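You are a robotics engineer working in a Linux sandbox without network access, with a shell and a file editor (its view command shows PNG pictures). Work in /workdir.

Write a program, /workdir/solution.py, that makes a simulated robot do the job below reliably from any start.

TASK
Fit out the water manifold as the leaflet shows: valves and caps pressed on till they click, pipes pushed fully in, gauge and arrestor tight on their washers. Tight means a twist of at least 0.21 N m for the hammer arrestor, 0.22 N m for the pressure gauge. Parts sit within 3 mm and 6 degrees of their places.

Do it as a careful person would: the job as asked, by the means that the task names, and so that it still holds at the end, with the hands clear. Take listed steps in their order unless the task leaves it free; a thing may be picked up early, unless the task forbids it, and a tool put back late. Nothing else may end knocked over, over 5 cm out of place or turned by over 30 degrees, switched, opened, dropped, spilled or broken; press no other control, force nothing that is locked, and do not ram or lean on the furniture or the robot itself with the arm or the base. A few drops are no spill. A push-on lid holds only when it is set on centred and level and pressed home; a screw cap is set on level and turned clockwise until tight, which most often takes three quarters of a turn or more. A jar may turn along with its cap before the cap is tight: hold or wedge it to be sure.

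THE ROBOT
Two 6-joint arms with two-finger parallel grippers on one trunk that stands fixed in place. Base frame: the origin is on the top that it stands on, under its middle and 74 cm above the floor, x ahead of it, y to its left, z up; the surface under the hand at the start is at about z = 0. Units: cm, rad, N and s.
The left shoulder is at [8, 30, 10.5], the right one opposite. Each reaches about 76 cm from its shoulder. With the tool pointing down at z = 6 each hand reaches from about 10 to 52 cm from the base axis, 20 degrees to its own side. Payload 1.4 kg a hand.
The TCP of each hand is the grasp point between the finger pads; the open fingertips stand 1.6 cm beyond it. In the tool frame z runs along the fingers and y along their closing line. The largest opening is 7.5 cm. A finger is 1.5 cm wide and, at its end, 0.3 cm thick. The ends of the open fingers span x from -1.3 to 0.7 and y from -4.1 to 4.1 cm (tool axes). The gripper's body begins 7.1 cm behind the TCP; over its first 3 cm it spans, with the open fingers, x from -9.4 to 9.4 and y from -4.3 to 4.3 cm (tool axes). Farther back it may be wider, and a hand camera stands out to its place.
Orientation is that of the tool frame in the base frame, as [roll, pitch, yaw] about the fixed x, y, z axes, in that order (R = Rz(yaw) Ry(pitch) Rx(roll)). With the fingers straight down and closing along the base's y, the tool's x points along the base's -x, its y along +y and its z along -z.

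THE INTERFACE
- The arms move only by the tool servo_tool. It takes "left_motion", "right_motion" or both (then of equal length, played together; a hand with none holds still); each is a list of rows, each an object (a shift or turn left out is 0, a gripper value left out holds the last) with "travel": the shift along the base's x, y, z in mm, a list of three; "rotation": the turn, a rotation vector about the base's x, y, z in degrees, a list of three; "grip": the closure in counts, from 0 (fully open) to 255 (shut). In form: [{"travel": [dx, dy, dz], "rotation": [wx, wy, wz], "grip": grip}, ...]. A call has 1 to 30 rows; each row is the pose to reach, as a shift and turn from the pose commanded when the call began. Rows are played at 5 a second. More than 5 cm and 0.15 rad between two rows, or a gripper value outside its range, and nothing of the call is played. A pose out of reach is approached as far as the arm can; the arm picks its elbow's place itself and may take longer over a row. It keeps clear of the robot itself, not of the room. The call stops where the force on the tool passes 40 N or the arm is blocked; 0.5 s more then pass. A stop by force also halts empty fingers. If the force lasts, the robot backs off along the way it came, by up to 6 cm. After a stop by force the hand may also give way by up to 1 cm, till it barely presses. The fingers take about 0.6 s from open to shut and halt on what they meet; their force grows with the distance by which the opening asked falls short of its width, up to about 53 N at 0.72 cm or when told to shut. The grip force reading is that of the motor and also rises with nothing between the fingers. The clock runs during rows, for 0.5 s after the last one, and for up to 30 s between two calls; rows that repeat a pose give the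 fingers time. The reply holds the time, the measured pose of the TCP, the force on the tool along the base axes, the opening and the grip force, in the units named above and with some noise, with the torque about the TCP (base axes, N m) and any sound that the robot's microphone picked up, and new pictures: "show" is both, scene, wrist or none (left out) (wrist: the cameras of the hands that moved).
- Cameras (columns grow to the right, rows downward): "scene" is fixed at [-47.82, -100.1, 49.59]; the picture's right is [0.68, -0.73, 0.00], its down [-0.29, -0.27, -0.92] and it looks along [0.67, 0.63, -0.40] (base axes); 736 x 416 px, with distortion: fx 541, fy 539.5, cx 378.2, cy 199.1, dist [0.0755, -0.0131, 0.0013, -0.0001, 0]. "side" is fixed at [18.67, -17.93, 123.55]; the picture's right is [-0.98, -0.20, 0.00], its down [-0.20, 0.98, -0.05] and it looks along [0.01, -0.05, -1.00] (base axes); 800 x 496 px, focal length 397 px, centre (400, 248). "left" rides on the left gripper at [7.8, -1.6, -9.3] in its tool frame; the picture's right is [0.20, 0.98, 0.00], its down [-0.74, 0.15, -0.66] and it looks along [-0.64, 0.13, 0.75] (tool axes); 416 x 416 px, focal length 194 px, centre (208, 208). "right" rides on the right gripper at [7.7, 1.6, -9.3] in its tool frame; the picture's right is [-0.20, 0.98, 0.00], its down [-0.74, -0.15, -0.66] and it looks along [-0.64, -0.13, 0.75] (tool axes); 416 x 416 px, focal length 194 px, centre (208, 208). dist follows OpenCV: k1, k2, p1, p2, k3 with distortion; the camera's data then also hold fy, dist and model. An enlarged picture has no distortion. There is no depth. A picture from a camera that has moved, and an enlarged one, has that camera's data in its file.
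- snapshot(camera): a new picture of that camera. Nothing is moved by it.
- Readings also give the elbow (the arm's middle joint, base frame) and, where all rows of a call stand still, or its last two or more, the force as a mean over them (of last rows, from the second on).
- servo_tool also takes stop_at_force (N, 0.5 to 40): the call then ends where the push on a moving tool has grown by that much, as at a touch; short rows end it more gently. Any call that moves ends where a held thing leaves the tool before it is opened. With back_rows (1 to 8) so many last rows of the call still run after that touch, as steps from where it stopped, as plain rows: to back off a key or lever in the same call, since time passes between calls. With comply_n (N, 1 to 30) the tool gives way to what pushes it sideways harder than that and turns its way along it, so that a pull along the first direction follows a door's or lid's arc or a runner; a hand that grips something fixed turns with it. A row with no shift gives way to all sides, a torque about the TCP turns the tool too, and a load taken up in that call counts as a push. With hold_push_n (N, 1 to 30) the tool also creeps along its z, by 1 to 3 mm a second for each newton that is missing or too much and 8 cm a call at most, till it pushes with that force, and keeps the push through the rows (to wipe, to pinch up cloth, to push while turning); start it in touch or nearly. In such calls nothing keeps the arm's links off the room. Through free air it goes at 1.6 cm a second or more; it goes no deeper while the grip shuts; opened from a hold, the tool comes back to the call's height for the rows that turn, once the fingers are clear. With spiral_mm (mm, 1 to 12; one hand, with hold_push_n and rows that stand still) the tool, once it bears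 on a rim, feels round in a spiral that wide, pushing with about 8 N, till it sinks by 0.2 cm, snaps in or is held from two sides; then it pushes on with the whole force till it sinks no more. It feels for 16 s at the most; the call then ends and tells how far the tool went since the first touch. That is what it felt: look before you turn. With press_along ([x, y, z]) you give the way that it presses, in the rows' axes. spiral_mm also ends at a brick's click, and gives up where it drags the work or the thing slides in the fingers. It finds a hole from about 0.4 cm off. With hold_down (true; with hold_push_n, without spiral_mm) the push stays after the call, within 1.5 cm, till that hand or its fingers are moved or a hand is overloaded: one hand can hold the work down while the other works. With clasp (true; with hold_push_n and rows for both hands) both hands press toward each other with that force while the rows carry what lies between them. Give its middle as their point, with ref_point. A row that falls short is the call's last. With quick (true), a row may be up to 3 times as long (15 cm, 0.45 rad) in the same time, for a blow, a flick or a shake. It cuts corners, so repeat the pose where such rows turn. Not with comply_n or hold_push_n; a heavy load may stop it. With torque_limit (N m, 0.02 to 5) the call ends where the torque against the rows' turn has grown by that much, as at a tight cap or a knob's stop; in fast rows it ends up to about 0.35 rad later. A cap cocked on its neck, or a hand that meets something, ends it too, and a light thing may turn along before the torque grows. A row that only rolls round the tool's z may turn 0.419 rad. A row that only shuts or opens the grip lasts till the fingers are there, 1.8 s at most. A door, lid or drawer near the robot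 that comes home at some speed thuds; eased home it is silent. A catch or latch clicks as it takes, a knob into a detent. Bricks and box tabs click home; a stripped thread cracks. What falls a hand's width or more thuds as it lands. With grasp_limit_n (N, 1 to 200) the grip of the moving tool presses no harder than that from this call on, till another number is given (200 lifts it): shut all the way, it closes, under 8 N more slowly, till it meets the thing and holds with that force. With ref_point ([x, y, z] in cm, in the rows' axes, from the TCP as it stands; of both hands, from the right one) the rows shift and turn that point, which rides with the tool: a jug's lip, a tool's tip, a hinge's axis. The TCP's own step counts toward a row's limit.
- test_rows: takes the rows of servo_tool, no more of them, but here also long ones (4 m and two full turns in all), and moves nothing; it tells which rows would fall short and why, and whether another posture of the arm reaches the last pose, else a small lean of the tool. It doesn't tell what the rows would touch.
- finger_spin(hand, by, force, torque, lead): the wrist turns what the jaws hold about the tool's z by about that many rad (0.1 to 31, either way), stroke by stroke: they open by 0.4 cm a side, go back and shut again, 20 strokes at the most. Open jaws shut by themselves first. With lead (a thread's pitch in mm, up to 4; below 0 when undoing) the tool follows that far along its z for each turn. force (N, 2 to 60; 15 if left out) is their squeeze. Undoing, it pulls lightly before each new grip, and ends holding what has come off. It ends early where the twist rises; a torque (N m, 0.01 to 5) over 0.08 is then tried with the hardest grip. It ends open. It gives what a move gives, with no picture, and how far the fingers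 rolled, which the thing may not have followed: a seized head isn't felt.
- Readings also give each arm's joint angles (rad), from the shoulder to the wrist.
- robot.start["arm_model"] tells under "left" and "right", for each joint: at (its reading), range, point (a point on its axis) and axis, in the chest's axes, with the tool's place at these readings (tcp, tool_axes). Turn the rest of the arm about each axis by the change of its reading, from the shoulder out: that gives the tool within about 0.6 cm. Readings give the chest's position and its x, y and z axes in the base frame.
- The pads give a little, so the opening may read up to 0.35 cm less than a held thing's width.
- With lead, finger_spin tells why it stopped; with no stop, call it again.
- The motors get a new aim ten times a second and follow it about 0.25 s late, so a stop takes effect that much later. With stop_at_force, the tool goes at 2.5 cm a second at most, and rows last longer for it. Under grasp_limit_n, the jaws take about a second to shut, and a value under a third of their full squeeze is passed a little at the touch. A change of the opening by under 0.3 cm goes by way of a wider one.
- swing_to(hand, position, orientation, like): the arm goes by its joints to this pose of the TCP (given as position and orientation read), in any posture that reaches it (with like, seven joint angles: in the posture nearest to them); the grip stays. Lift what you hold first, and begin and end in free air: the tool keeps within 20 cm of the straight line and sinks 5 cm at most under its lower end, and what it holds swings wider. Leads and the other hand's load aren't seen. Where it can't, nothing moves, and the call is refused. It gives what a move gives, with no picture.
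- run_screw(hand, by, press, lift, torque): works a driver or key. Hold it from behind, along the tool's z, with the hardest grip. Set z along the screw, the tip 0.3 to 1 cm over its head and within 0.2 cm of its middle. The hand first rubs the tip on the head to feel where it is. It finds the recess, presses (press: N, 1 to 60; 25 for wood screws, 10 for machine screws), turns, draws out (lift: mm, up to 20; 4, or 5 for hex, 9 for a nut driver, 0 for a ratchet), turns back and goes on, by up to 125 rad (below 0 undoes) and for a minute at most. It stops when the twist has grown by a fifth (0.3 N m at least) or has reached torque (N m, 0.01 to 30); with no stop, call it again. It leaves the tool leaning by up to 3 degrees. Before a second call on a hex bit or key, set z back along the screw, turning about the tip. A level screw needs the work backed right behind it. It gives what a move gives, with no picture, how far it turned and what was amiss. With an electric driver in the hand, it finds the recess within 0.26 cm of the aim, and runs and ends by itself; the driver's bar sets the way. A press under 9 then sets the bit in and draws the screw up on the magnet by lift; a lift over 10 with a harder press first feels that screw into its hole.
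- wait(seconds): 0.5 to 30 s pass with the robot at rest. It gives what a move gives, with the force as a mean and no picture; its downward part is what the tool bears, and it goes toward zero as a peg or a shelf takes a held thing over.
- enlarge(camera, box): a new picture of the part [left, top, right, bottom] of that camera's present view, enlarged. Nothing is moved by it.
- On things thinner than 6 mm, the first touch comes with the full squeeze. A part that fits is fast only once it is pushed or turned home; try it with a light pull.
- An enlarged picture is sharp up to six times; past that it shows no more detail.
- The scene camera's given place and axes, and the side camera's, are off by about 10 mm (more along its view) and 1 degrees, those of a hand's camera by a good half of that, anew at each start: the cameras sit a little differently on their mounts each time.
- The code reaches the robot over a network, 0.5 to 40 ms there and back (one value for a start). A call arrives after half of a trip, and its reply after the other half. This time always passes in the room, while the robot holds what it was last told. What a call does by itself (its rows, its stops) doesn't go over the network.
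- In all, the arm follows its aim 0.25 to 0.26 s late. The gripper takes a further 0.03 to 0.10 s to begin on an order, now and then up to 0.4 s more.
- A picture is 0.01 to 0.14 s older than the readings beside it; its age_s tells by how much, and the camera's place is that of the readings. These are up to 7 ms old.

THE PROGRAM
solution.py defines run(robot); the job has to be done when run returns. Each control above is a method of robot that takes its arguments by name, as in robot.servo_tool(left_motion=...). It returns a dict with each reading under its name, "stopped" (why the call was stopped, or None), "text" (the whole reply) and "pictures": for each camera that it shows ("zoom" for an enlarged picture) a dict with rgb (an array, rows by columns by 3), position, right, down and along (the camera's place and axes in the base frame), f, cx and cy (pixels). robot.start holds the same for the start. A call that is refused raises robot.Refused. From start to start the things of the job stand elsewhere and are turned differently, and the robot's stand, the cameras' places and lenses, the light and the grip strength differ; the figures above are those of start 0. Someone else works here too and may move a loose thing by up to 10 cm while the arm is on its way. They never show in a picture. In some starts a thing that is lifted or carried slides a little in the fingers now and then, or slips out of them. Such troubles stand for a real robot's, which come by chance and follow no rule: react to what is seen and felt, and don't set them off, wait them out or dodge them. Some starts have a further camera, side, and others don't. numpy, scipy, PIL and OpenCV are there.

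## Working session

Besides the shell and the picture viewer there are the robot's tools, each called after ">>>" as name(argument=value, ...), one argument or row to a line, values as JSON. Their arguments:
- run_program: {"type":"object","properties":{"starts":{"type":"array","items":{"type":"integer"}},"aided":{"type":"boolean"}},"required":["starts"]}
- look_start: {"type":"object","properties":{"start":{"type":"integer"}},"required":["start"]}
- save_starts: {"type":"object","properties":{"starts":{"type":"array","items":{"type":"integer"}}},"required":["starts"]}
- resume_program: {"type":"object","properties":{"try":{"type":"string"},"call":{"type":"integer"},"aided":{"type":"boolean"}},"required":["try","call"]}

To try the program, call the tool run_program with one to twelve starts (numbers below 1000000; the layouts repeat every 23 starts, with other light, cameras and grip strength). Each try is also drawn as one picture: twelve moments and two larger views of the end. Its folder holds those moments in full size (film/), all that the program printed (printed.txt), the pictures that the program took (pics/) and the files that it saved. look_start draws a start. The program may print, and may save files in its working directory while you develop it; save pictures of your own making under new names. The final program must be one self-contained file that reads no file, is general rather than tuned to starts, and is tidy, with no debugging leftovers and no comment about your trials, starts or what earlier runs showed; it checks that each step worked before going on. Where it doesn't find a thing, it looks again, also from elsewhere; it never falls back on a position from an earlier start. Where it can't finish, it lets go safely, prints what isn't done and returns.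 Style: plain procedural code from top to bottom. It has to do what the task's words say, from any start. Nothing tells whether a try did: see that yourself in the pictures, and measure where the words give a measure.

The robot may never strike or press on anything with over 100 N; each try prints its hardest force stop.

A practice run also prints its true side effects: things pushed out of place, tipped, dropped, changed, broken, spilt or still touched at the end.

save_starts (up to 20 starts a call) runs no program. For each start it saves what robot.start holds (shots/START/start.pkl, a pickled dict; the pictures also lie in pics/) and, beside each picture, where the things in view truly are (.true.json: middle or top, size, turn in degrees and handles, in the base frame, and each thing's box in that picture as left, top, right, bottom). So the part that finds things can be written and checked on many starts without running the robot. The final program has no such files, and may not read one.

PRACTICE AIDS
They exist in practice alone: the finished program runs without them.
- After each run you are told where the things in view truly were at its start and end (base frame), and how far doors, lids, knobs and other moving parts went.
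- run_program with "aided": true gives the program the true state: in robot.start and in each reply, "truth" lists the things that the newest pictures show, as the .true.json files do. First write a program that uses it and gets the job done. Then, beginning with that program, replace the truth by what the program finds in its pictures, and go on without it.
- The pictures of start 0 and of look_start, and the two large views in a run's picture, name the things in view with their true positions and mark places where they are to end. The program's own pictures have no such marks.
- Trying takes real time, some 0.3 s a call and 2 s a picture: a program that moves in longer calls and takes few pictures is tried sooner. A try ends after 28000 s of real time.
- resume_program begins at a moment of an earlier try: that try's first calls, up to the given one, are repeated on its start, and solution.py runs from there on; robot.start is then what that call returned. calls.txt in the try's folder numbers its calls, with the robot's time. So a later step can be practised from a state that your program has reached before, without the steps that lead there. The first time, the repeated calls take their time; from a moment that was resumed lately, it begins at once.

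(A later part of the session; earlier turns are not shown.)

```bash
cd /workdir && wc -l src/*.py && cat src/10_base.py src/20_models.py src/65_grasp.py
```

```text
   71 src/10_base.py
  108 src/20_models.py
  120 src/30_vision.py
   78 src/35_colour.py
  315 src/40_arm.py
   75 src/50_look.py
  188 src/60_plan.py
  194 src/65_grasp.py
  155 src/68_recognise.py
  109 src/75_survey.py
  199 src/78_handle.py
  186 src/80_mount.py
  184 src/90_job.py
 1982 total
"""Fit out the water manifold as its leaflet shows.

Lengths are in cm and poses are 4 x 4 matrices. The world frame is the manifold's own: its origin
lies on the table under the middle of the plate, y points to the HOT end and the labels face -x.
"""
import itertools
import re

import cv2
import numpy as np
from numpy.linalg import inv, norm
from scipy.spatial import ConvexHull
from scipy.spatial.transform import Rotation
from devlog import log, keep, mark  #D

X, Y, Z = range(3)
SAME = np.eye(4)
UP = np.array([0.0, 0.0, 1.0])
QUARTER = np.pi / 2


# ---------------------------------------------------------------- poses

def at(x=0.0, y=0.0, z=0.0):
    pose = np.eye(4)
    pose[:3, 3] = x, y, z
    return pose


def turn(axis, angle):
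    """The turn about one of the axes; an array of angles gives an array of poses."""
    pose = np.zeros(np.shape(angle) + (4, 4)) + SAME
    i, j = (axis + 1) % 3, (axis + 2) % 3
    pose[..., i, i] = pose[..., j, j] = np.cos(angle)
    pose[..., j, i] = np.sin(angle)
    pose[..., i, j] = -np.sin(angle)
    return pose


def all_round(axis, count):
    return turn(axis, np.arange(count) * 2 * np.pi / count)


def apply(pose, points):
    return np.asarray(points, float) @ pose[:3, :3].T + pose[:3, 3]


def unit(vectors):
    return vectors / (norm(vectors, axis=-1, keepdims=True) + 1e-12)


def nudge(pose, step, pivot=None):
    """The pose turned by the rotation vector step[:3] about the pivot, and shifted by step[3:]."""
    pivot = pose[:3, 3] if pivot is None else pivot
    change = np.eye(4)
    change[:3, :3] = Rotation.from_rotvec(step[:3]).as_matrix()
    change[:3, 3] = pivot + step[3:] - change[:3, :3] @ pivot
    return change @ pose


def gap(start, end):
    """The step that nudges one pose into another."""
    turned_by = Rotation.from_matrix(end[..., :3, :3] @ np.swapaxes(start[..., :3, :3], -1, -2))
    return np.concatenate([turned_by.as_rotvec(), end[..., :3, 3] - start[..., :3, 3]], axis=-1)


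def nearest(poses, pose):
    """Of several poses, the one that is turned most like the given one."""
    return poses[np.argmax((poses[:, :3, :3] * pose[:3, :3]).sum(axis=(1, 2)))]


# ---------------------------------------------------------------- shapes of the things

def rod(paint, radius, low, high, bevels=(0.0, 0.0), pose=SAME, sides=36):
    """A convex piece that is round about the z axis of the pose, with bevelled ends."""
    profile = {(radius - bevels[0], low), (radius, low + bevels[0]),
               (radius, high - bevels[1]), (radius - bevels[1], high)}
    points = np.vstack([(all_round(Z, sides) @ at(r, 0, z))[:, :3, 3] for r, z in sorted(profile)])
    return {"paint": paint, "points": apply(pose, points), "frame": pose @ at(z=(low + high) / 2),
            "half": np.array([radius, radius, (high - low) / 2]), "corner": radius}


def block(paint, one, other, bevel=0.0, pose=SAME):
    """A box between two corners, with bevelled edges."""
    low, high = np.minimum(one, other), np.maximum(one, other)
    points = [corner for inset in (1 - np.eye(3)) * bevel
              for corner in itertools.product(*zip(low + inset, high - inset))]
    return {"paint": paint, "points": apply(pose, points), "frame": pose @ at(*(low + high) / 2),
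            "half": (high - low) / 2, "corner": 0.0}


def shape(pieces, step=0.2):
    """Join convex pieces. An edge sample holds its place, direction, two face normals and sharpness."""
    edges = []
    for piece in pieces:
        hull, first = ConvexHull(piece["points"]), len(edges)
        normals = hull.equations[:, :3] * ([-1, -1, 1] if piece["paint"] == "air" else 1)
        for face, corner in np.argwhere(hull.neighbors > np.arange(len(normals))[:, None]):
            one, other = normals[face], normals[hull.neighbors[face, corner]]
            a, b = piece["points"][np.delete(hull.simplices[face], corner)]
            if one @ other < 0.99999 and norm(b - a) > 0.06:
                count = max(1, round(norm(b - a) / step))
                rest = [*unit(b - a), *one, *other, one @ other < 0.87]
                edges += [[*(a + (b - a) * (k + 0.5) / count), *rest] for k in range(count)]
        piece["planes"] = np.unique(hull.equations.round(6), axis=0)
        piece["middle"] = (piece["points"].min(0) + piece["points"].max(0)) / 2
        piece["size"] = norm(piece["points"] - piece["middle"], axis=1).max()
        piece["dots"] = piece["points"] if piece["size"] < 7 else np.array(edges[first:])[:, :3]
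    points = np.vstack([piece["points"] for piece in pieces])
    middle = (points.min(0) + points.max(0)) / 2
    return {"pieces": pieces, "edges": np.random.default_rng(0).permutation(edges), "points": points,
            "low": points.min(0), "high": points.max(0), "middle": middle, "size": norm(points - middle, axis=1).max()}


STUBS = (14.7, 9.3, 3.9, -3.9, -9.3, -14.7)
BOSS_Y, BOSS_TOP, BOSS_SEAT = 21.5, 7.18, 5.45
STUB_TOP, STUB_SEAT = 7.6, 5.42
OUTLET = at(z=3.68) @ turn(X, QUARTER)
LEAFLET_SLANT = turn(Y, 0.5)


def manifold_shape():
    pieces = [block("white", (-4.84, -25.55, 0), (4.84, 25.55, 1.53), 0.12)]
    for end, paint in ((1, "red"), (-1, "blue")):
        pieces += [block(paint, (-4.37, end * 8.35, 1), (-2.64, end * 17.26, 1.54)),
                   rod("copper", 1.26, 1.63, 23.96, (0.25, 0.25), at(z=3.61) @ turn(X, -end * QUARTER)),
                   rod("brass", 1.68, 4.23, BOSS_SEAT, (0, 0.16), at(y=end * BOSS_Y), sides=6),
                   rod("brass", 0.98, 5, BOSS_TOP, (0, 0.1), at(y=end * BOSS_Y))]
        for x, y in itertools.product((-1.38, 1.38), (end * 6.61, end * 18.1)):
            pieces.append(block(paint, (x - 0.46, y - 0.56, 1), (x + 0.46, y + 0.56, 4.36), 0.13))
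    for y in STUBS:
        pieces += [rod("copper", 1.22, 4, STUB_SEAT, (0, 0.15), at(y=y)),
                   rod("copper", 0.8, 5, STUB_TOP, (0, 0.14), at(y=y))]
    return shape(pieces, 0.3)


def finger_shape(side):
    """One finger, with its pad in the plane y = 0. A level is z, two bounds of x and two of y."""
    levels = [(1.42, -0.39, 0.5, 0, 0.156), (1.265, -0.64, 0.72, -0.016, 0.195), (-1.37, -2.96, 0.744, 0.078, 0.66),
              (-5.2, -5.9, 0.78, 0.205, 2.225), (-6.2, -6.8, 0.42, 0.33, 2.48)]
    rings = [[(x, side * y, z) for x in (back, front) for y in (inner, outer)]
             for z, back, front, inner, outer in levels]
    finger = shape([{"paint": "black", "points": np.vstack(part)} for part in (rings[:3], rings[2:])], 0.08)
    edges = finger["edges"]
    true_edge = (edges[:, Z] > -6.1) & (edges[:, X] > -5.3) & ((abs(edges[:, 5]) > 0.05) | (edges[:, Z] > 0))
    finger["edges"] = edges[true_edge] * ([1] * 12 + [0])
    return finger


SHAPES = {
    "manifold": manifold_shape(),
    "washer": shape([rod("green", 1.6, 0.07, 0.43, sides=60), rod("air", 1.055, 0.069, 0.431, sides=48)]),
    "arrestor": shape([rod("brass", 1.57, 0, 2.08), rod("copper", 1.385, 1, 8.8, (0, 0.5))]),
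    "gauge": shape([rod("brass", 1.55, 0, 3), rod("black", 2.58, 2.15, 4.4, (0.22, 0.22), sides=60),
                    rod("white", 2.34, 4.3, 4.401, sides=60)]),
    "cap": shape([rod("black", 1.26, 0, 2.78, (0, 0.13))]),
    "valve": shape([rod("black", 1.42, 0, 0.45, (0.08, 0)), rod("brass", 1.4, 0.45, 5.18, (0, 0.16)),
                    rod("brass", 0.9, 5, 5.63, pose=turn(Z, QUARTER), sides=6),
                    block("steel", (-0.33, -0.33, 5), (0.33, 0.33, 6.77)),
                    rod("brass", 1.2, 1.24, 3.31, pose=OUTLET), rod("black", 1.22, 3.31, 3.81, (0, 0.08), OUTLET),
                    rod("hole", 0.98, 3, 3.82, pose=OUTLET)]),
    "pipe": shape([rod("colour", 0.8, -4.5, 4.5, (0.1, 0.1)), rod("hole", 0.6, -4.501, 4.501)]),
    "handle": shape([block("colour", (-2, -0.8, 0), (2, 0.8, 1.8), 0.29)], 0.12),
    "finger+": finger_shape(1),
    "finger-": finger_shape(-1),
    "palm": shape([block("black", (-9.4, -6.3, -10.2), (1.0, 6.3, -6.4)), rod("black", 3.4, -15, -9, pose=at(-4.4))]),
    "parked hand": shape([block("black", (-11, -8, -27), (12, 8, -6)), block("black", (-9, -7, -7), (2, 7, 2))], 3),
    "parked forearm": shape([block("black", (-11, -5, -6), (5, 5, 28))], 3),
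    "parked upper arm": shape([rod("black", 5, -3, 31, sides=8)], 3),
    "upper arm": shape([rod("black", 3.6, -5, 28, sides=8)], 3),
    "foot": shape([block("black", (-3.6, -10, 0), (3.6, 10, 0.3)), rod("black", 6.4, 0, 8, sides=12),
                   rod("black", 5, 8, 15, sides=12)], 3),
    "mast": shape([rod("black", 5.8, 0, 5.3, sides=12), rod("black", 4.3, 5, 10, sides=12),
                   rod("black", 3, 0, 70, pose=at(1, 0, 6) @ turn(Y, -0.32), sides=8)], 3),
    "leaflet": shape([block("white", (0, -21, 0), (0.3, 21, 30), pose=LEAFLET_SLANT)], 0.5),
    "backdrop": shape([block("white", (0, -120, 7), (2, 120, 90))], 5),
}


# ---------------------------------------------------------------- choosing grasps

FLIP = np.array([SAME, turn(Y, np.pi)])
ROUND = all_round(Z, 24)
# The turns that leave a part looking the same.
ALIKE = {"washer": (FLIP[:, None] @ at(z=-0.25) @ ROUND).reshape(-1, 4, 4) + (at(z=0.25) - SAME),
         "pipe": (FLIP[:, None] @ ROUND).reshape(-1, 4, 4), "arrestor": ROUND, "gauge": ROUND, "cap": ROUND,
         "valve": SAME[None], "handle": all_round(Z, 2)}
# Where a part can be pinched: a frame whose y is the closing line, the width there, how far beyond
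# the TCP that frame lies, and what it costs to fit the part when held so.
PINCHES = {
    "washer": [(at(z=0.25), 3.2, 1.0, 0), (at(z=0.25), 3.2, 1.42, 3)],
    "arrestor": [(at(z=3.9), 2.77, 0.0, 0), (at(z=4.4), 2.77, 0.5, 1), (at(z=7), 2.77, 0.3, 4)],
    "gauge": [(at(z=3.27), 5.16, 0.2, 0), (at(z=3.27), 5.16, 0.7, 1)],
    "cap": [(at(z=1.7), 2.52, 0.3, 0), (at(z=1.5), 2.52, 0.6, 1), (at(z=2.3), 2.52, 0.9, 8)],
    "valve": [(at(z=z) @ turn(Z, yaw * QUARTER), 2.8, depth, cost)
              for z, yaws, depth, cost in ((3.6, (1, 3), 0.2, 0), (4.4, (1, 3), 0.4, 2), (1.4, (0, 2), 0.4, 9))
              for yaw in yaws] + [(at(z=6.65) @ yaw, 0.8, 0.95, np.inf) for yaw in all_round(Z, 8)]
             + [(OUTLET @ at(z=2.75) @ roll, 2.4, 0.6, np.inf) for roll in ROUND],
    "pipe": [(at(z=z), 1.6, 0.95, cost) for z, cost in ((2.2, 0), (1, 1), (0, 2), (3.5, 3), (-0.8, 4))],
    "handle": [(at(z=1.05), 1.6, 0.8, 0), (at(z=1.05) @ turn(Z, QUARTER), 4.0, 0.8, 3),
               (at(1.2, 0, 1.05), 1.6, 0.9, np.inf)],
}
# The turns in which a part can be set down on the table on its way.
RESTS = {"washer": [SAME], "arrestor": [SAME, turn(Y, 1.6)], "gauge": [SAME, turn(Y, 1.15)],
         "cap": [SAME, turn(Y, QUARTER)], "valve": [SAME, turn(Y, QUARTER), turn(Y, -QUARTER)],
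         "pipe": [turn(Y, QUARTER)], "handle": [SAME, turn(X, QUARTER)]}
HAND_CORNERS = np.array([(0.5, 0, 1.55, 1), (-0.5, 0, 1.55, 1), (-10, 0, -6, 1), (10.5, 0, -9, 1)]).T
SPARE = 1.8


def resting(kind, pose, level=0.0):
    """The pose raised or lowered till the part's lowest point is at that level."""
    return at(z=level - apply(pose, SHAPES[kind]["points"])[:, Z].min()) @ pose


def grasps(arm, kind):
    """The ways to hold a part, each with the tool's pose on it and the opening with which the fingers come."""
    if kind in arm["grasps"]:
        return arm["grasps"][kind]
    found = arm["grasps"][kind] = []
    leans = np.radians(np.arange(-180, 180, 5 if kind in ("washer", "pipe", "handle") else 10))
    for (frame, width, depth, cost), lean in itertools.product(PINCHES[kind], leans):
        pose = frame @ turn(Y, np.pi + lean) @ at(z=-depth)
        if clearance(moved(pose, hand_balls(arm, width + 0.4)), [{"kind": kind, "pose": SAME}]) > 0.1:
            slant = abs(lean) - 1.3 if kind == "pipe" else lean
            found.append({"arm": arm, "pose": pose, "width": width, "depth": depth, "spare": SPARE,
                          "cost": cost + 10 * slant ** 2 if abs(slant) < 0.9 else np.inf})
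            if kind == "handle":
                found.append(dict(found[-1], spare=3.4, cost=np.inf))
    return found


def free_spots(job, part):
    """Bare places on the table that are handy for the one arm, for the other and for both.

    The strip in line with the manifold is left out: the racks there look just like the table.
    """
    across = np.r_[np.arange(-23, -14, 2.0), np.arange(2, 17, 2.0)]
    spots = np.array(list(itertools.product(across, np.arange(-45, 46, 3.0), [1.0], [0.0])))
    things = around(job, job["arms"][0], part)
    room = np.array([clearance(spot[None], things, 9.0) for spot in spots])
    distances = np.array([norm(spots[:, :2] - arm["stand"][:2, 3], axis=1) for arm in job["arms"]])
    reach, cramped, chosen = abs(distances - 32), (room < 4.5) | (distances.min(0) < 20), []
    for awkward in (*reach, reach.max(0), reach.max(0)):
        taken = [norm(spots - spot, axis=1) < 8 for spot in chosen]
        best = np.argmax(room - (awkward / 7) ** 2 - 99 * np.any([cramped, *taken], axis=0))
        chosen.append(spots[best])
    return [at(*spot[:2]) for spot in chosen]


def way_out(tool):
    """The steepest way up that keeps both open fingers off what lies between them."""
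    return unit(UP - tool[:3, Y] * tool[Z, Y])


def crowding(job, part, place, grasp, joints, slack=0.0):
    """What it costs that the open hand, coming down to this grasp, is close to things or cannot see past them."""
    arm, things = grasp["arm"], around(job, grasp["arm"], part)
    balls, folded = arm_balls(arm, joints, grasp["width"] + grasp["spare"]), elbow_room(arm, joints)
    if headroom(balls) < -0.12 - 2 * slack or folded < -slack:
        return np.inf
    out = way_out(place @ grasp["pose"])
    balls = np.vstack([balls, moved(at(*2 * out), balls), moved(at(*5 * out), balls)])
    rooms = np.array([clearance(balls, [thing], 1.0) for thing in things])
    above = eased(arm, at(*4.5 * out) @ tool_at(arm, joints[-1]))
    if rooms.min() < -0.1 - slack or leeway(above) < -0.02 or not permitted(job, arm, [above, *joints[::-1]]):
        return np.inf
    eye, points = (place @ grasp["pose"] @ arm["camera"])[:3, 3], apply(place, SHAPES[part["kind"]]["edges"][:40, :3])
    unseen = sum(hidden_by(thing, eye, points, 0.3).mean() for thing in things)
    skimming = headroom(balls[balls[:, 3] > 2]) < 1.8
    return (8 * ((1 - rooms) ** 2).sum() + 100 * (0.1 - rooms).clip(0).sum() + 12 * max(1.2 - folded, 0)
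            + 20 * unseen ** 2 + 5 * skimming)


def reachable(job, kind, places, fitting, ways):
    """The pairs of a place and a grasp that one arm can take: their numbers, the cost, the posture there and one on the way."""
    arm, poses = ways[0]["arm"], np.array([grasp["pose"] for grasp in ways])
    widths, spares = np.array([(grasp["width"], grasp["spare"]) for grasp in ways]).T
    upward = np.einsum("pi,gij->pgj", places[:, Z], poses)
    slope = abs(upward[..., Y])
    steepest = np.where(fitting, 0.8, 0.1 if kind == "pipe" else 0.98)[:, None]
    lowest = (upward @ HAND_CORNERS).min(2) - (slope - 0.1).clip(0) * (widths + spares) / 2
    place, way = np.nonzero((slope < steepest) & (upward[..., Z] < -0.2) & (lowest > -0.1))
    tools, fitting = places[place] @ poses[way], fitting[place]
    before = tools.copy()
    before[:, :3, 3] += np.where(fitting[:, None], (FITS[kind][1] + 0.7) * places[place, :3, Z], 2.5 * UP)
    joints, backed = joints_for(arm, tools), joints_for(arm, before)
    slack = np.minimum(leeway(joints), leeway(backed) + 0.03)
    cost = 30 * (0.25 - slack).clip(0) ** 2 + 4 * (1 + tools[:, Z, Z]) + 10 * slope[place, way]
    cost += 4 * (widths[way] < 1) + spares[way] - SPARE + 0.1 * abs(joints[:, 5]) + outstretched(joints)
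    if kind in THREADED:
        cost += fitting * 40 / (0.1 + np.bincount(way, fitting & (slack > 0.04))[way])
    for tool in job["setbacks"]:
        cost += 6 * np.exp(-((tools - tool) ** 2 @ [3, 3, 3, 0.05]).sum(1))
    return np.c_[place, way, cost, joints, backed][slack > 0.04]


def least_of(values, groups, count):
    least = np.full(count, np.inf)
    np.minimum.at(least, groups, values)
    return least


def plan(job, part, goal, stopovers=(), later=None):
    """The first move on the cheapest way to take a part to its goal, perhaps by way of the stopovers; or None.

    A stage is a pose of the part, and a hold is one grasp of it at one stage. Given the job as it will
    stand later, the part has to wait for that at a stopover.
    """
    kind = part["kind"]
    stages = np.array([part["pose"], goal, *stopovers])
    places = (stages[:, None] @ ALIKE[kind]).reshape(-1, 4, 4)
    stage_of = np.repeat(np.arange(len(stages)), len(ALIKE[kind]))
    right_way = (stage_of != 1) | (places[:, :3, Z] @ goal[:3, Z] > 0)
    places, stage_of, ways, holds = places[right_way], stage_of[right_way], [], []
    for arm in job["arms"]:
        holds.append(reachable(job, kind, places, stage_of == 1, grasps(arm, kind)))
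        holds[-1][:, 1] += len(ways)
        ways += grasps(arm, kind)
    holds = np.vstack(holds)
    place, way, cost = holds[:, 0].astype(int), holds[:, 1].astype(int), holds[:, 2]
    stage, fitting_cost, checked = stage_of[place], np.array([grasp["cost"] for grasp in ways])[way], set()
    for _ in range(1000):
        puts = [np.where(stage == 1, cost + fitting_cost, np.inf)]
        takes = [cost + least_of(puts[0], way, len(ways))[way]]
        for _ in range(3 if len(stopovers) else 0):
            puts.append(np.where(stage > 1, cost + 6 + least_of(takes[-1], stage, len(stages))[stage], np.inf))
            takes.append(cost + least_of(puts[-1], way, len(ways))[way])
        totals = [np.min(take[stage == 0], initial=np.inf) for take in takes]
        if later:
            totals[0] = np.inf
        if min(totals) == np.inf:
            break
        steps, here = [], 0
        for level in range(np.argmin(totals), -1, -1):
            steps.append(np.argmin(np.where(stage == here, takes[level], np.inf)))
            steps.append(np.argmin(np.where(way == way[steps[-1]], puts[level], np.inf)))
            here = stage[steps[-1]]
        if checked.issuperset(steps):
            log("plan", kind, len(holds), len(checked), np.array(totals), ways[way[steps[0]]]["arm"]["name"], ways[way[steps[0]]]["width"], cost[steps], holds[steps[:2], 3:9].ravel())  #D
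            return dict(ways[way[steps[0]]], part=part, start=places[place[steps[0]]], end=places[place[steps[1]]],
                        final=len(steps) == 2, total=min(totals))
        for k in set(steps) - checked:
            postures = holds[k, 3:].reshape(2, 6)[:1 + (stage[k] == 1)]
            cost[k] += crowding(later if later and stage[k] else job, part, places[place[k]], ways[way[k]], postures)
            checked.add(k)
    return None


def total(move):
    return move["total"] if move else np.inf


def stopovers_for(job, part):
    """The poses in which a part can be set down on its way."""
    kind, things = part["kind"], around(job, job["arms"][0], part)
    places = [resting(kind, spot @ yaw @ rest) for spot in free_spots(job, part) for rest in RESTS[kind]
              for yaw in all_round(Z, 1 if len(ALIKE[kind]) > 2 and rest[Z, Z] > 0.9 else 8)]
    balls = np.c_[SHAPES[kind]["edges"][:60, :3], np.ones(60)]
    return [place for place in places if clearance(moved(place, balls), things) > 0]


def next_move(job, parts, goal):
    """Which of these parts to take, and how: straight to the goal or, if that is awkward, to a better place first."""
    moves = [None]
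    for part in parts:
        part["pose"] = resting(part["kind"], part["pose"], max(heights(part).min(), 0))
        moves.append(plan(job, part, goal))
    if min(map(total, moves)) > 16:
        moves += [plan(job, part, goal, stopovers_for(job, part)) for part in parts]
    return min(moves, key=total)
```

```bash
cd /workdir && cat src/60_plan.py; cat dev/lies.py dev/why.py dev/dry.py
```

```text
# ---------------------------------------------------------------- keeping clear of things

def beads(one, other, radius):
    """A row of balls (x, y, z, radius) between two points."""
    count = int(norm(np.subtract(other, one)) / max(radius, 0.5)) + 2
    return np.linspace((*one, radius), (*other, radius), count)


def moved(pose, balls):
    return np.c_[apply(pose, balls[:, :3]), balls[:, 3]]


def finger_balls():
    rows = []
    for z in (1.45, 1.0, 0.5, 0, -0.6, -1.3, -2.1, -3, -4, -5, -6.2):
        radius = np.interp(-z, (-1.45, 1.37, 5.2, 6.2), (0.15, 0.4, 1.25, 1.5))
        back = np.interp(-z, (-1.45, 1.37, 6.2), (-1.0, -3.2, -9.4))
        rows.append(beads((back + radius, radius, z), (0.75 - radius, radius, z), radius))
    return np.vstack(rows)


FINGER_BALLS = finger_balls()
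HAND_BALLS = np.vstack([beads((x, -3.2, -8.7), (x, 3.2, -8.7), 2.2) for x in (-7.8, -5.5, -3.2, -0.9)]
                       + [beads((-4.4, 0, -12), (-4.4, 0, -19), 3.8), beads((-2, 0, -14), (8, 0, -12), 1.8)])
LINK_BALLS = {1: beads((0, 0, 15), (0, 0, 26.4), 4.6), 2: beads((-6, 0, 2), (-6, 0, 24.5), 4.8),
              3: np.vstack([beads((0, 0, 0), (-4.5, 0, 4.8), 4.2), beads((0, 0, 7.4), (-4.8, 0, 7.4), 4.1)])}


def hand_balls(arm, width):
    finger = FINGER_BALLS + (0, width / 2, 0, 0)
    return np.vstack([finger, finger * (1, -1, 1, 1), HAND_BALLS, (8.5, -1.6 * arm["side"], -10.4, 2.3)])


def arm_balls(arm, path, width, load=None):
    """The balls that the arm, its hand and its load fill along a joint path."""
    hand = hand_balls(arm, width)
    if load:
        points = apply(load["held"], SHAPES[load["kind"]]["edges"][:60, :3])
        hand = np.vstack([hand, np.c_[points, np.full(len(points), 0.05)]])
    path = np.atleast_2d(path)
    frames, stand = chain(true_joints(arm, path)), arm["pedestal"]
    return np.vstack([moved(tool, hand) for tool in tool_at(arm, path)]
                     + [moved(stand @ frame, balls) for link, balls in LINK_BALLS.items() for frame in frames[link]])


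def clearance(balls, things, enough=2.0):
    """The least distance from the balls to the things, if that is under enough."""
    least = enough
    for thing in things:
        model = SHAPES[thing["kind"]]
        local = moved(inv(thing["pose"]), balls)
        outside = np.maximum(model["low"] - local[:, :3], local[:, :3] - model["high"]).max(1)
        local = local[outside - local[:, 3] < least]
        for piece in model["pieces"] if len(local) else ():
            beyond = abs(apply(inv(piece["frame"]), local[:, :3])) - piece["half"]
            flat = beyond[:, :2] + piece["corner"]
            both = np.c_[norm(flat.clip(0), axis=1) + flat.max(1).clip(max=0) - piece["corner"], beyond[:, Z]]
            least = min(least, (norm(both.clip(0), axis=1) + both.max(1).clip(max=0) - local[:, 3]).min())
    return least


def headroom(balls):
    return (balls[:, Z] - balls[:, 3]).min()


def body(job, arm):
    """The robot's own pieces that an arm can meet while the other arm is parked."""
    base = np.mean([(each["pedestal"] @ inv(each["foot"]))[:3, 3] for each in job["arms"]], axis=0)
    pieces = [("mast", at(*base - arm["pedestal"][:3, 3]) @ arm["pedestal"])]
    for each in job["arms"]:
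        pieces.append(("foot", each["pedestal"]))
        if each is not arm:
            frames = each["pedestal"] @ chain(parked(each))
            pieces += [("parked upper arm", frames[1]), ("parked forearm", frames[2]), ("parked hand", frames[-1])]
    return [{"kind": kind, "pose": pose} for kind, pose in pieces]


def around(job, arm, *but):
    """All that an arm can meet, except its own load and the things named."""
    left_out = [id(thing) for thing in (*but, arm["load"])]
    return [thing for thing in job["fixtures"] + job["parts"] if id(thing) not in left_out] + body(job, arm)


def permitted(job, arm, path):
    """Whether the robot would take these postures, which it is asked where they come near its body."""
    room = min(clearance(arm_balls(arm, path, 7.5), body(job, arm), 4), elbow_room(arm, path) + 2)
    return room >= 4 or in_reach(arm, path)


def free_room(job, arm, path, floor=0.0):
    balls = arm_balls(arm, path, arm["width"], arm["load"])
    return min(clearance(balls, around(job, arm)), headroom(balls) - floor, elbow_room(arm, path) + 1.5)


def find_route(job, arm, goal):
    """A joint path to the goal that passes well over everything, or None."""
    start = arm["joints"]
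    ends = [min(free_room(job, arm, end), 2.0) - 0.15 for end in (start, goal)]

    def clear(one, other, room, floor=0.0):
        count = int(abs(other - one) @ (35, 25, 15, 12, 12, 6)) + 3
        return (leeway(other) > -0.05 and free_room(job, arm, np.linspace(one, other, count), floor) >= room
                and permitted(job, arm, np.linspace(one, other, min(count, 20))[1:]))

    def perches(end, room):
        raised = [eased(arm, at(z=rise) @ tool_at(arm, end), 1.4) for rise in (3, 6, 10, 15, 23)]
        folded = [np.r_[end[0], -0.5, 1.6, 1.0, 0.0, end[5]], np.r_[end[0], 0.0, 1.2, 0.8, 0.0, end[5]]]
        return [end] + [perch for perch in raised + folded if leeway(perch) > 0 and clear(end, perch, room)]

    routes = [[one, other] for one, other in itertools.product(perches(start, ends[0]), perches(goal, ends[1]))]
    routes.sort(key=lambda route: row_count([start, *route, goal]).sum())
    far = norm(gap(tool_at(arm, start), tool_at(arm, goal))[3:5]) > 5
    for room, floor in ((1.85, 8.0 * far), (min(ends), 0.0)):
        for one, other in routes:
            if clear(one, other, room, floor):
                return [one, other, goal]
    return None


def travel(job, arm, goal):
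    """Take an arm to a posture, once the other arm is parked. Tells whether it got there."""
    out = [other for other in job["arms"] if other is not arm and abs(other["joints"] - parked(other)).max() > 0.2]
    return all(go(job, other, parked(other)) for other in out) and go(job, arm, goal)


def outstretched(joints):
    """What it costs that the arm is nearly straight or swung far round."""
    return 8 * (1 - joints[:, 2]).clip(0) + 8 * (abs(joints[:, 0]) - 1.8).clip(0)


def viewpoints(job, arm, point, distance, slant=0.2, heading=None):
    """Free postures from which the camera sees a point past the fingers, the handiest first."""
    bearing, lean, roll, far = (grid.ravel() for grid in np.meshgrid(
        np.arange(24) * np.pi / 12, np.arange(0.1, 1.2, 0.17), np.arange(16) * np.pi / 8, (1.0, 1.35)))
    eyes = at(*point) @ turn(Z, bearing) @ turn(Y, np.pi - lean) @ turn(Z, roll)
    eyes[:, :3, 3] -= eyes[:, :3, Z] * distance * far[:, None]
    joints = joints_for(arm, eyes @ turn(X, -0.45) @ inv(arm["camera"]))
    cost = 4 * abs(lean - slant) + 3 * far + 0.5 * norm(joints - arm["joints"], axis=1) + outstretched(joints)
    if heading is not None:
        cost -= 2 * np.cos(bearing - heading)
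    usable = np.flatnonzero(leeway(joints) > 0.04)
    return (joints[k] for k in usable[np.argsort(cost[usable])][:150] if free_room(job, arm, joints[k]) >= 2)


def face(job, arm, point, distance, slant=0.2, heading=None):
    """Bring the camera to bear on a point."""
    choices = itertools.islice(viewpoints(job, arm, point, distance, slant, heading), 5)
    return any(travel(job, arm, joints) for joints in choices)


def elbow_room(arm, path):
    """The least distance of the hand from its own upper arm along a joint path."""
    frames = chain(true_joints(arm, np.atleast_2d(path)))
    balls = np.vstack([moved(pose, hand_balls(arm, 7.5)) for pose in inv(frames[1]) @ frames[-1]])
    return clearance(balls, [{"kind": "upper arm", "pose": SAME}])


def tucked(arm, swing):
    """The drawn-in posture, swung toward the robot's middle; the camera sees the table close by."""
    return np.array([-arm["side"] * swing, -0.3, 1.87, 1.48, 0.0, 0.0])


def craned(arm, swing):
    """The raised posture, from which the camera sees the table farther out."""
    return np.array([-arm["side"] * swing, 0.05, 1.26, 1.48, 0.0, 0.0])


def parked(arm):
    return tucked(arm, -1.2)


def go(job, arm, goal):
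    """Take an arm to a posture round all that is in the way. Tells whether it got there."""
    for _ in range(2):
        regain(arm)
        route = find_route(job, arm, goal) if leeway(goal) > -0.02 and permitted(job, arm, [goal]) else None
        log(" travel", arm["name"], goal, route and row_count([arm["joints"], *route]))  #D
        if route is None:
            break
        if follow(arm, route, 0.8 if arm["load"] else 1.0):
            return True
        if arm["load"] and not holding(arm):
            break
    log("ERROR travel")  #D
    regain(arm)
    return False


import sys; sys.path.insert(0,'/workdir/dev')
from dry import *
import time
C={'gf':(3,turn(Y,np.pi)),'gt':(3,turn(Y,1.15)),'al':(2,turn(Y,1.6)),'cs':(5,turn(Y,QUARTER)),'cu':(5,turn(Y,np.pi)),'vs':(9,turn(Y,QUARTER)),'vt':(8,turn(X,.8)),'hs':(17,turn(X,QUARTER)),'hu':(15,turn(X,np.pi)),'p':(13,turn(Y,QUARTER)),'w':(1,SAME)}
def case(c,i):
    n,lie=C[c]; kind,colour,_=STEPS[n]; rng=np.random.default_rng(i); job=load('L%d'%(1,2,0,20,16,4)[i%6]); job['parts']=[]
    job['parts']=[dict(p,fitted=True,colour='') for p in foreseen(job,0,n)['parts']]
    for _ in range(999):
        pose=resting(kind,at(rng.uniform(-25,20),rng.uniform(-40,40))@turn(Z,rng.uniform(0,7))@lie)
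        if clearance(moved(pose,np.c_[SHAPES[kind]['edges'][:99,:3],np.zeros(99)]),around(job,job['arms'][0]))>0: break
    part=dict(kind=kind,colour=colour,pose=pose,fitted=False); job['parts'].append(part)
    return job,part,n
if __name__=='__main__':
  for c in sys.argv[2:]:
    o=[]; t=time.process_time()
    for i in range(int(sys.argv[1])):
        job,part,n=case(c,i); m=next_move(job,[part],goal_of(job,n)); o.append('%.0f'%m['total'] if m else 'NONE%d%s'%(i,middle(part)[:2].round()))
    print(c,*o,'(%.0fs)'%(time.process_time()-t),flush=True)
import sys; sys.path.insert(0,'/workdir/dev')
from dry import *
def why(job,part,pose=None,top=8):
    pose=part['pose'] if pose is None else pose; kind=part['kind']; R=[]
    for arm in job['arms']:
        things=around(job,arm,part)
        for g in grasps(arm,kind):
            for pl in pose@ALIKE[kind]:
                T=pl@g['pose']; q=joints_for(arm,T)
                if leeway(q)<-.1 or T[2,2]>-.2 or abs(T[2,1])>.3: continue
                b=arm_balls(arm,q,g['width']+g['spare']); h=headroom(b); o=way_out(T); b=np.vstack([b,moved(at(*2*o),b),moved(at(*5*o),b)])
                r=[(clearance(b,[t],3),t['kind']) for t in things]+[(h,'floor'),(elbow_room(arm,q),'elbow'),(10*(leeway(q)-.04),'limit')]
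                r.sort(); R.append((r[0][0]+.01*r[1][0],arm['name'],g['width'],g['depth'],[(round(float(a),2),k) for a,k in r[:3]],q.round(2)))
    R.sort(key=lambda r:-r[0])
    for r in R[:top]: print(*r[1:])
if __name__=='__main__':
    job=load(sys.argv[1]); M=show.truth(int(sys.argv[1].split('start')[-1]))[0]; xy=np.array(list(map(float,sys.argv[2:4])))
    part=min(job['parts'],key=lambda p:norm(apply(M,middle(p))[:2]-xy)); print(part['kind'],(M@part['pose'])[:3,3],[(M@nudge(a['stand'],a['trim'][:6]))[:3,3] for a in job['arms']]); why(job,part)
import sys; sys.path.insert(0,'/workdir/dev')
import main,core,devlog,glob,show
from core import *
def stub(arm,path):
    job=core._job
    return min(clearance(arm_balls(arm,path,7.5),body(job,arm),5),elbow_room(arm,path))>.3
core.in_reach=stub
def load(s,k=0):
    if s[0]=='L':
        job=load('019_start25'); n=int(s[1:]); M,P=show.truth(n); rng=np.random.default_rng(n)
        for a in job['arms']:
            a['stand']=inv(M)@a['foot']@at(rng.uniform(-2,2)*(n>22)); a['trim']=a['trim']*0; a['trim'][9:12]=rng.normal(0,.04,3)*(n>22); a['joints']=a['aim']=parked(a)
        job['parts']=[dict(p,colour=p['colour'] if p['colour'] in('red','blue') else '',fitted=False,spread=ON_A_TOP) for p in P]
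        job['fixtures'][1]['pose']=at(24); job['fixtures'][2]['pose']=at(40)
    else: job,n=devlog.unmark(sorted(glob.glob(show.rundir(s)+'/marks/*_job.pkl'))[k])
    for a in job['arms']:
        a['grasps']={}
        if 'first' not in a: a['first']=solve(inv(a['foot'])@at(39.8,29.5*a['side'],11.8)@turn(Y,np.pi)); calibrate(a)
        if s[0]=='L': a['pedestal']=a['stand']
    job.setdefault('fallen',set()); core._job=job; return job
if __name__=='__main__':
    a,b=0,18
    for s in sys.argv[1:]:
        if ':' in s: a,b=map(int,s.split(':')); continue
        print(s,main.dry(load(s),a,b).replace('2:MISSING 3:MISSING ',''),flush=True)
```

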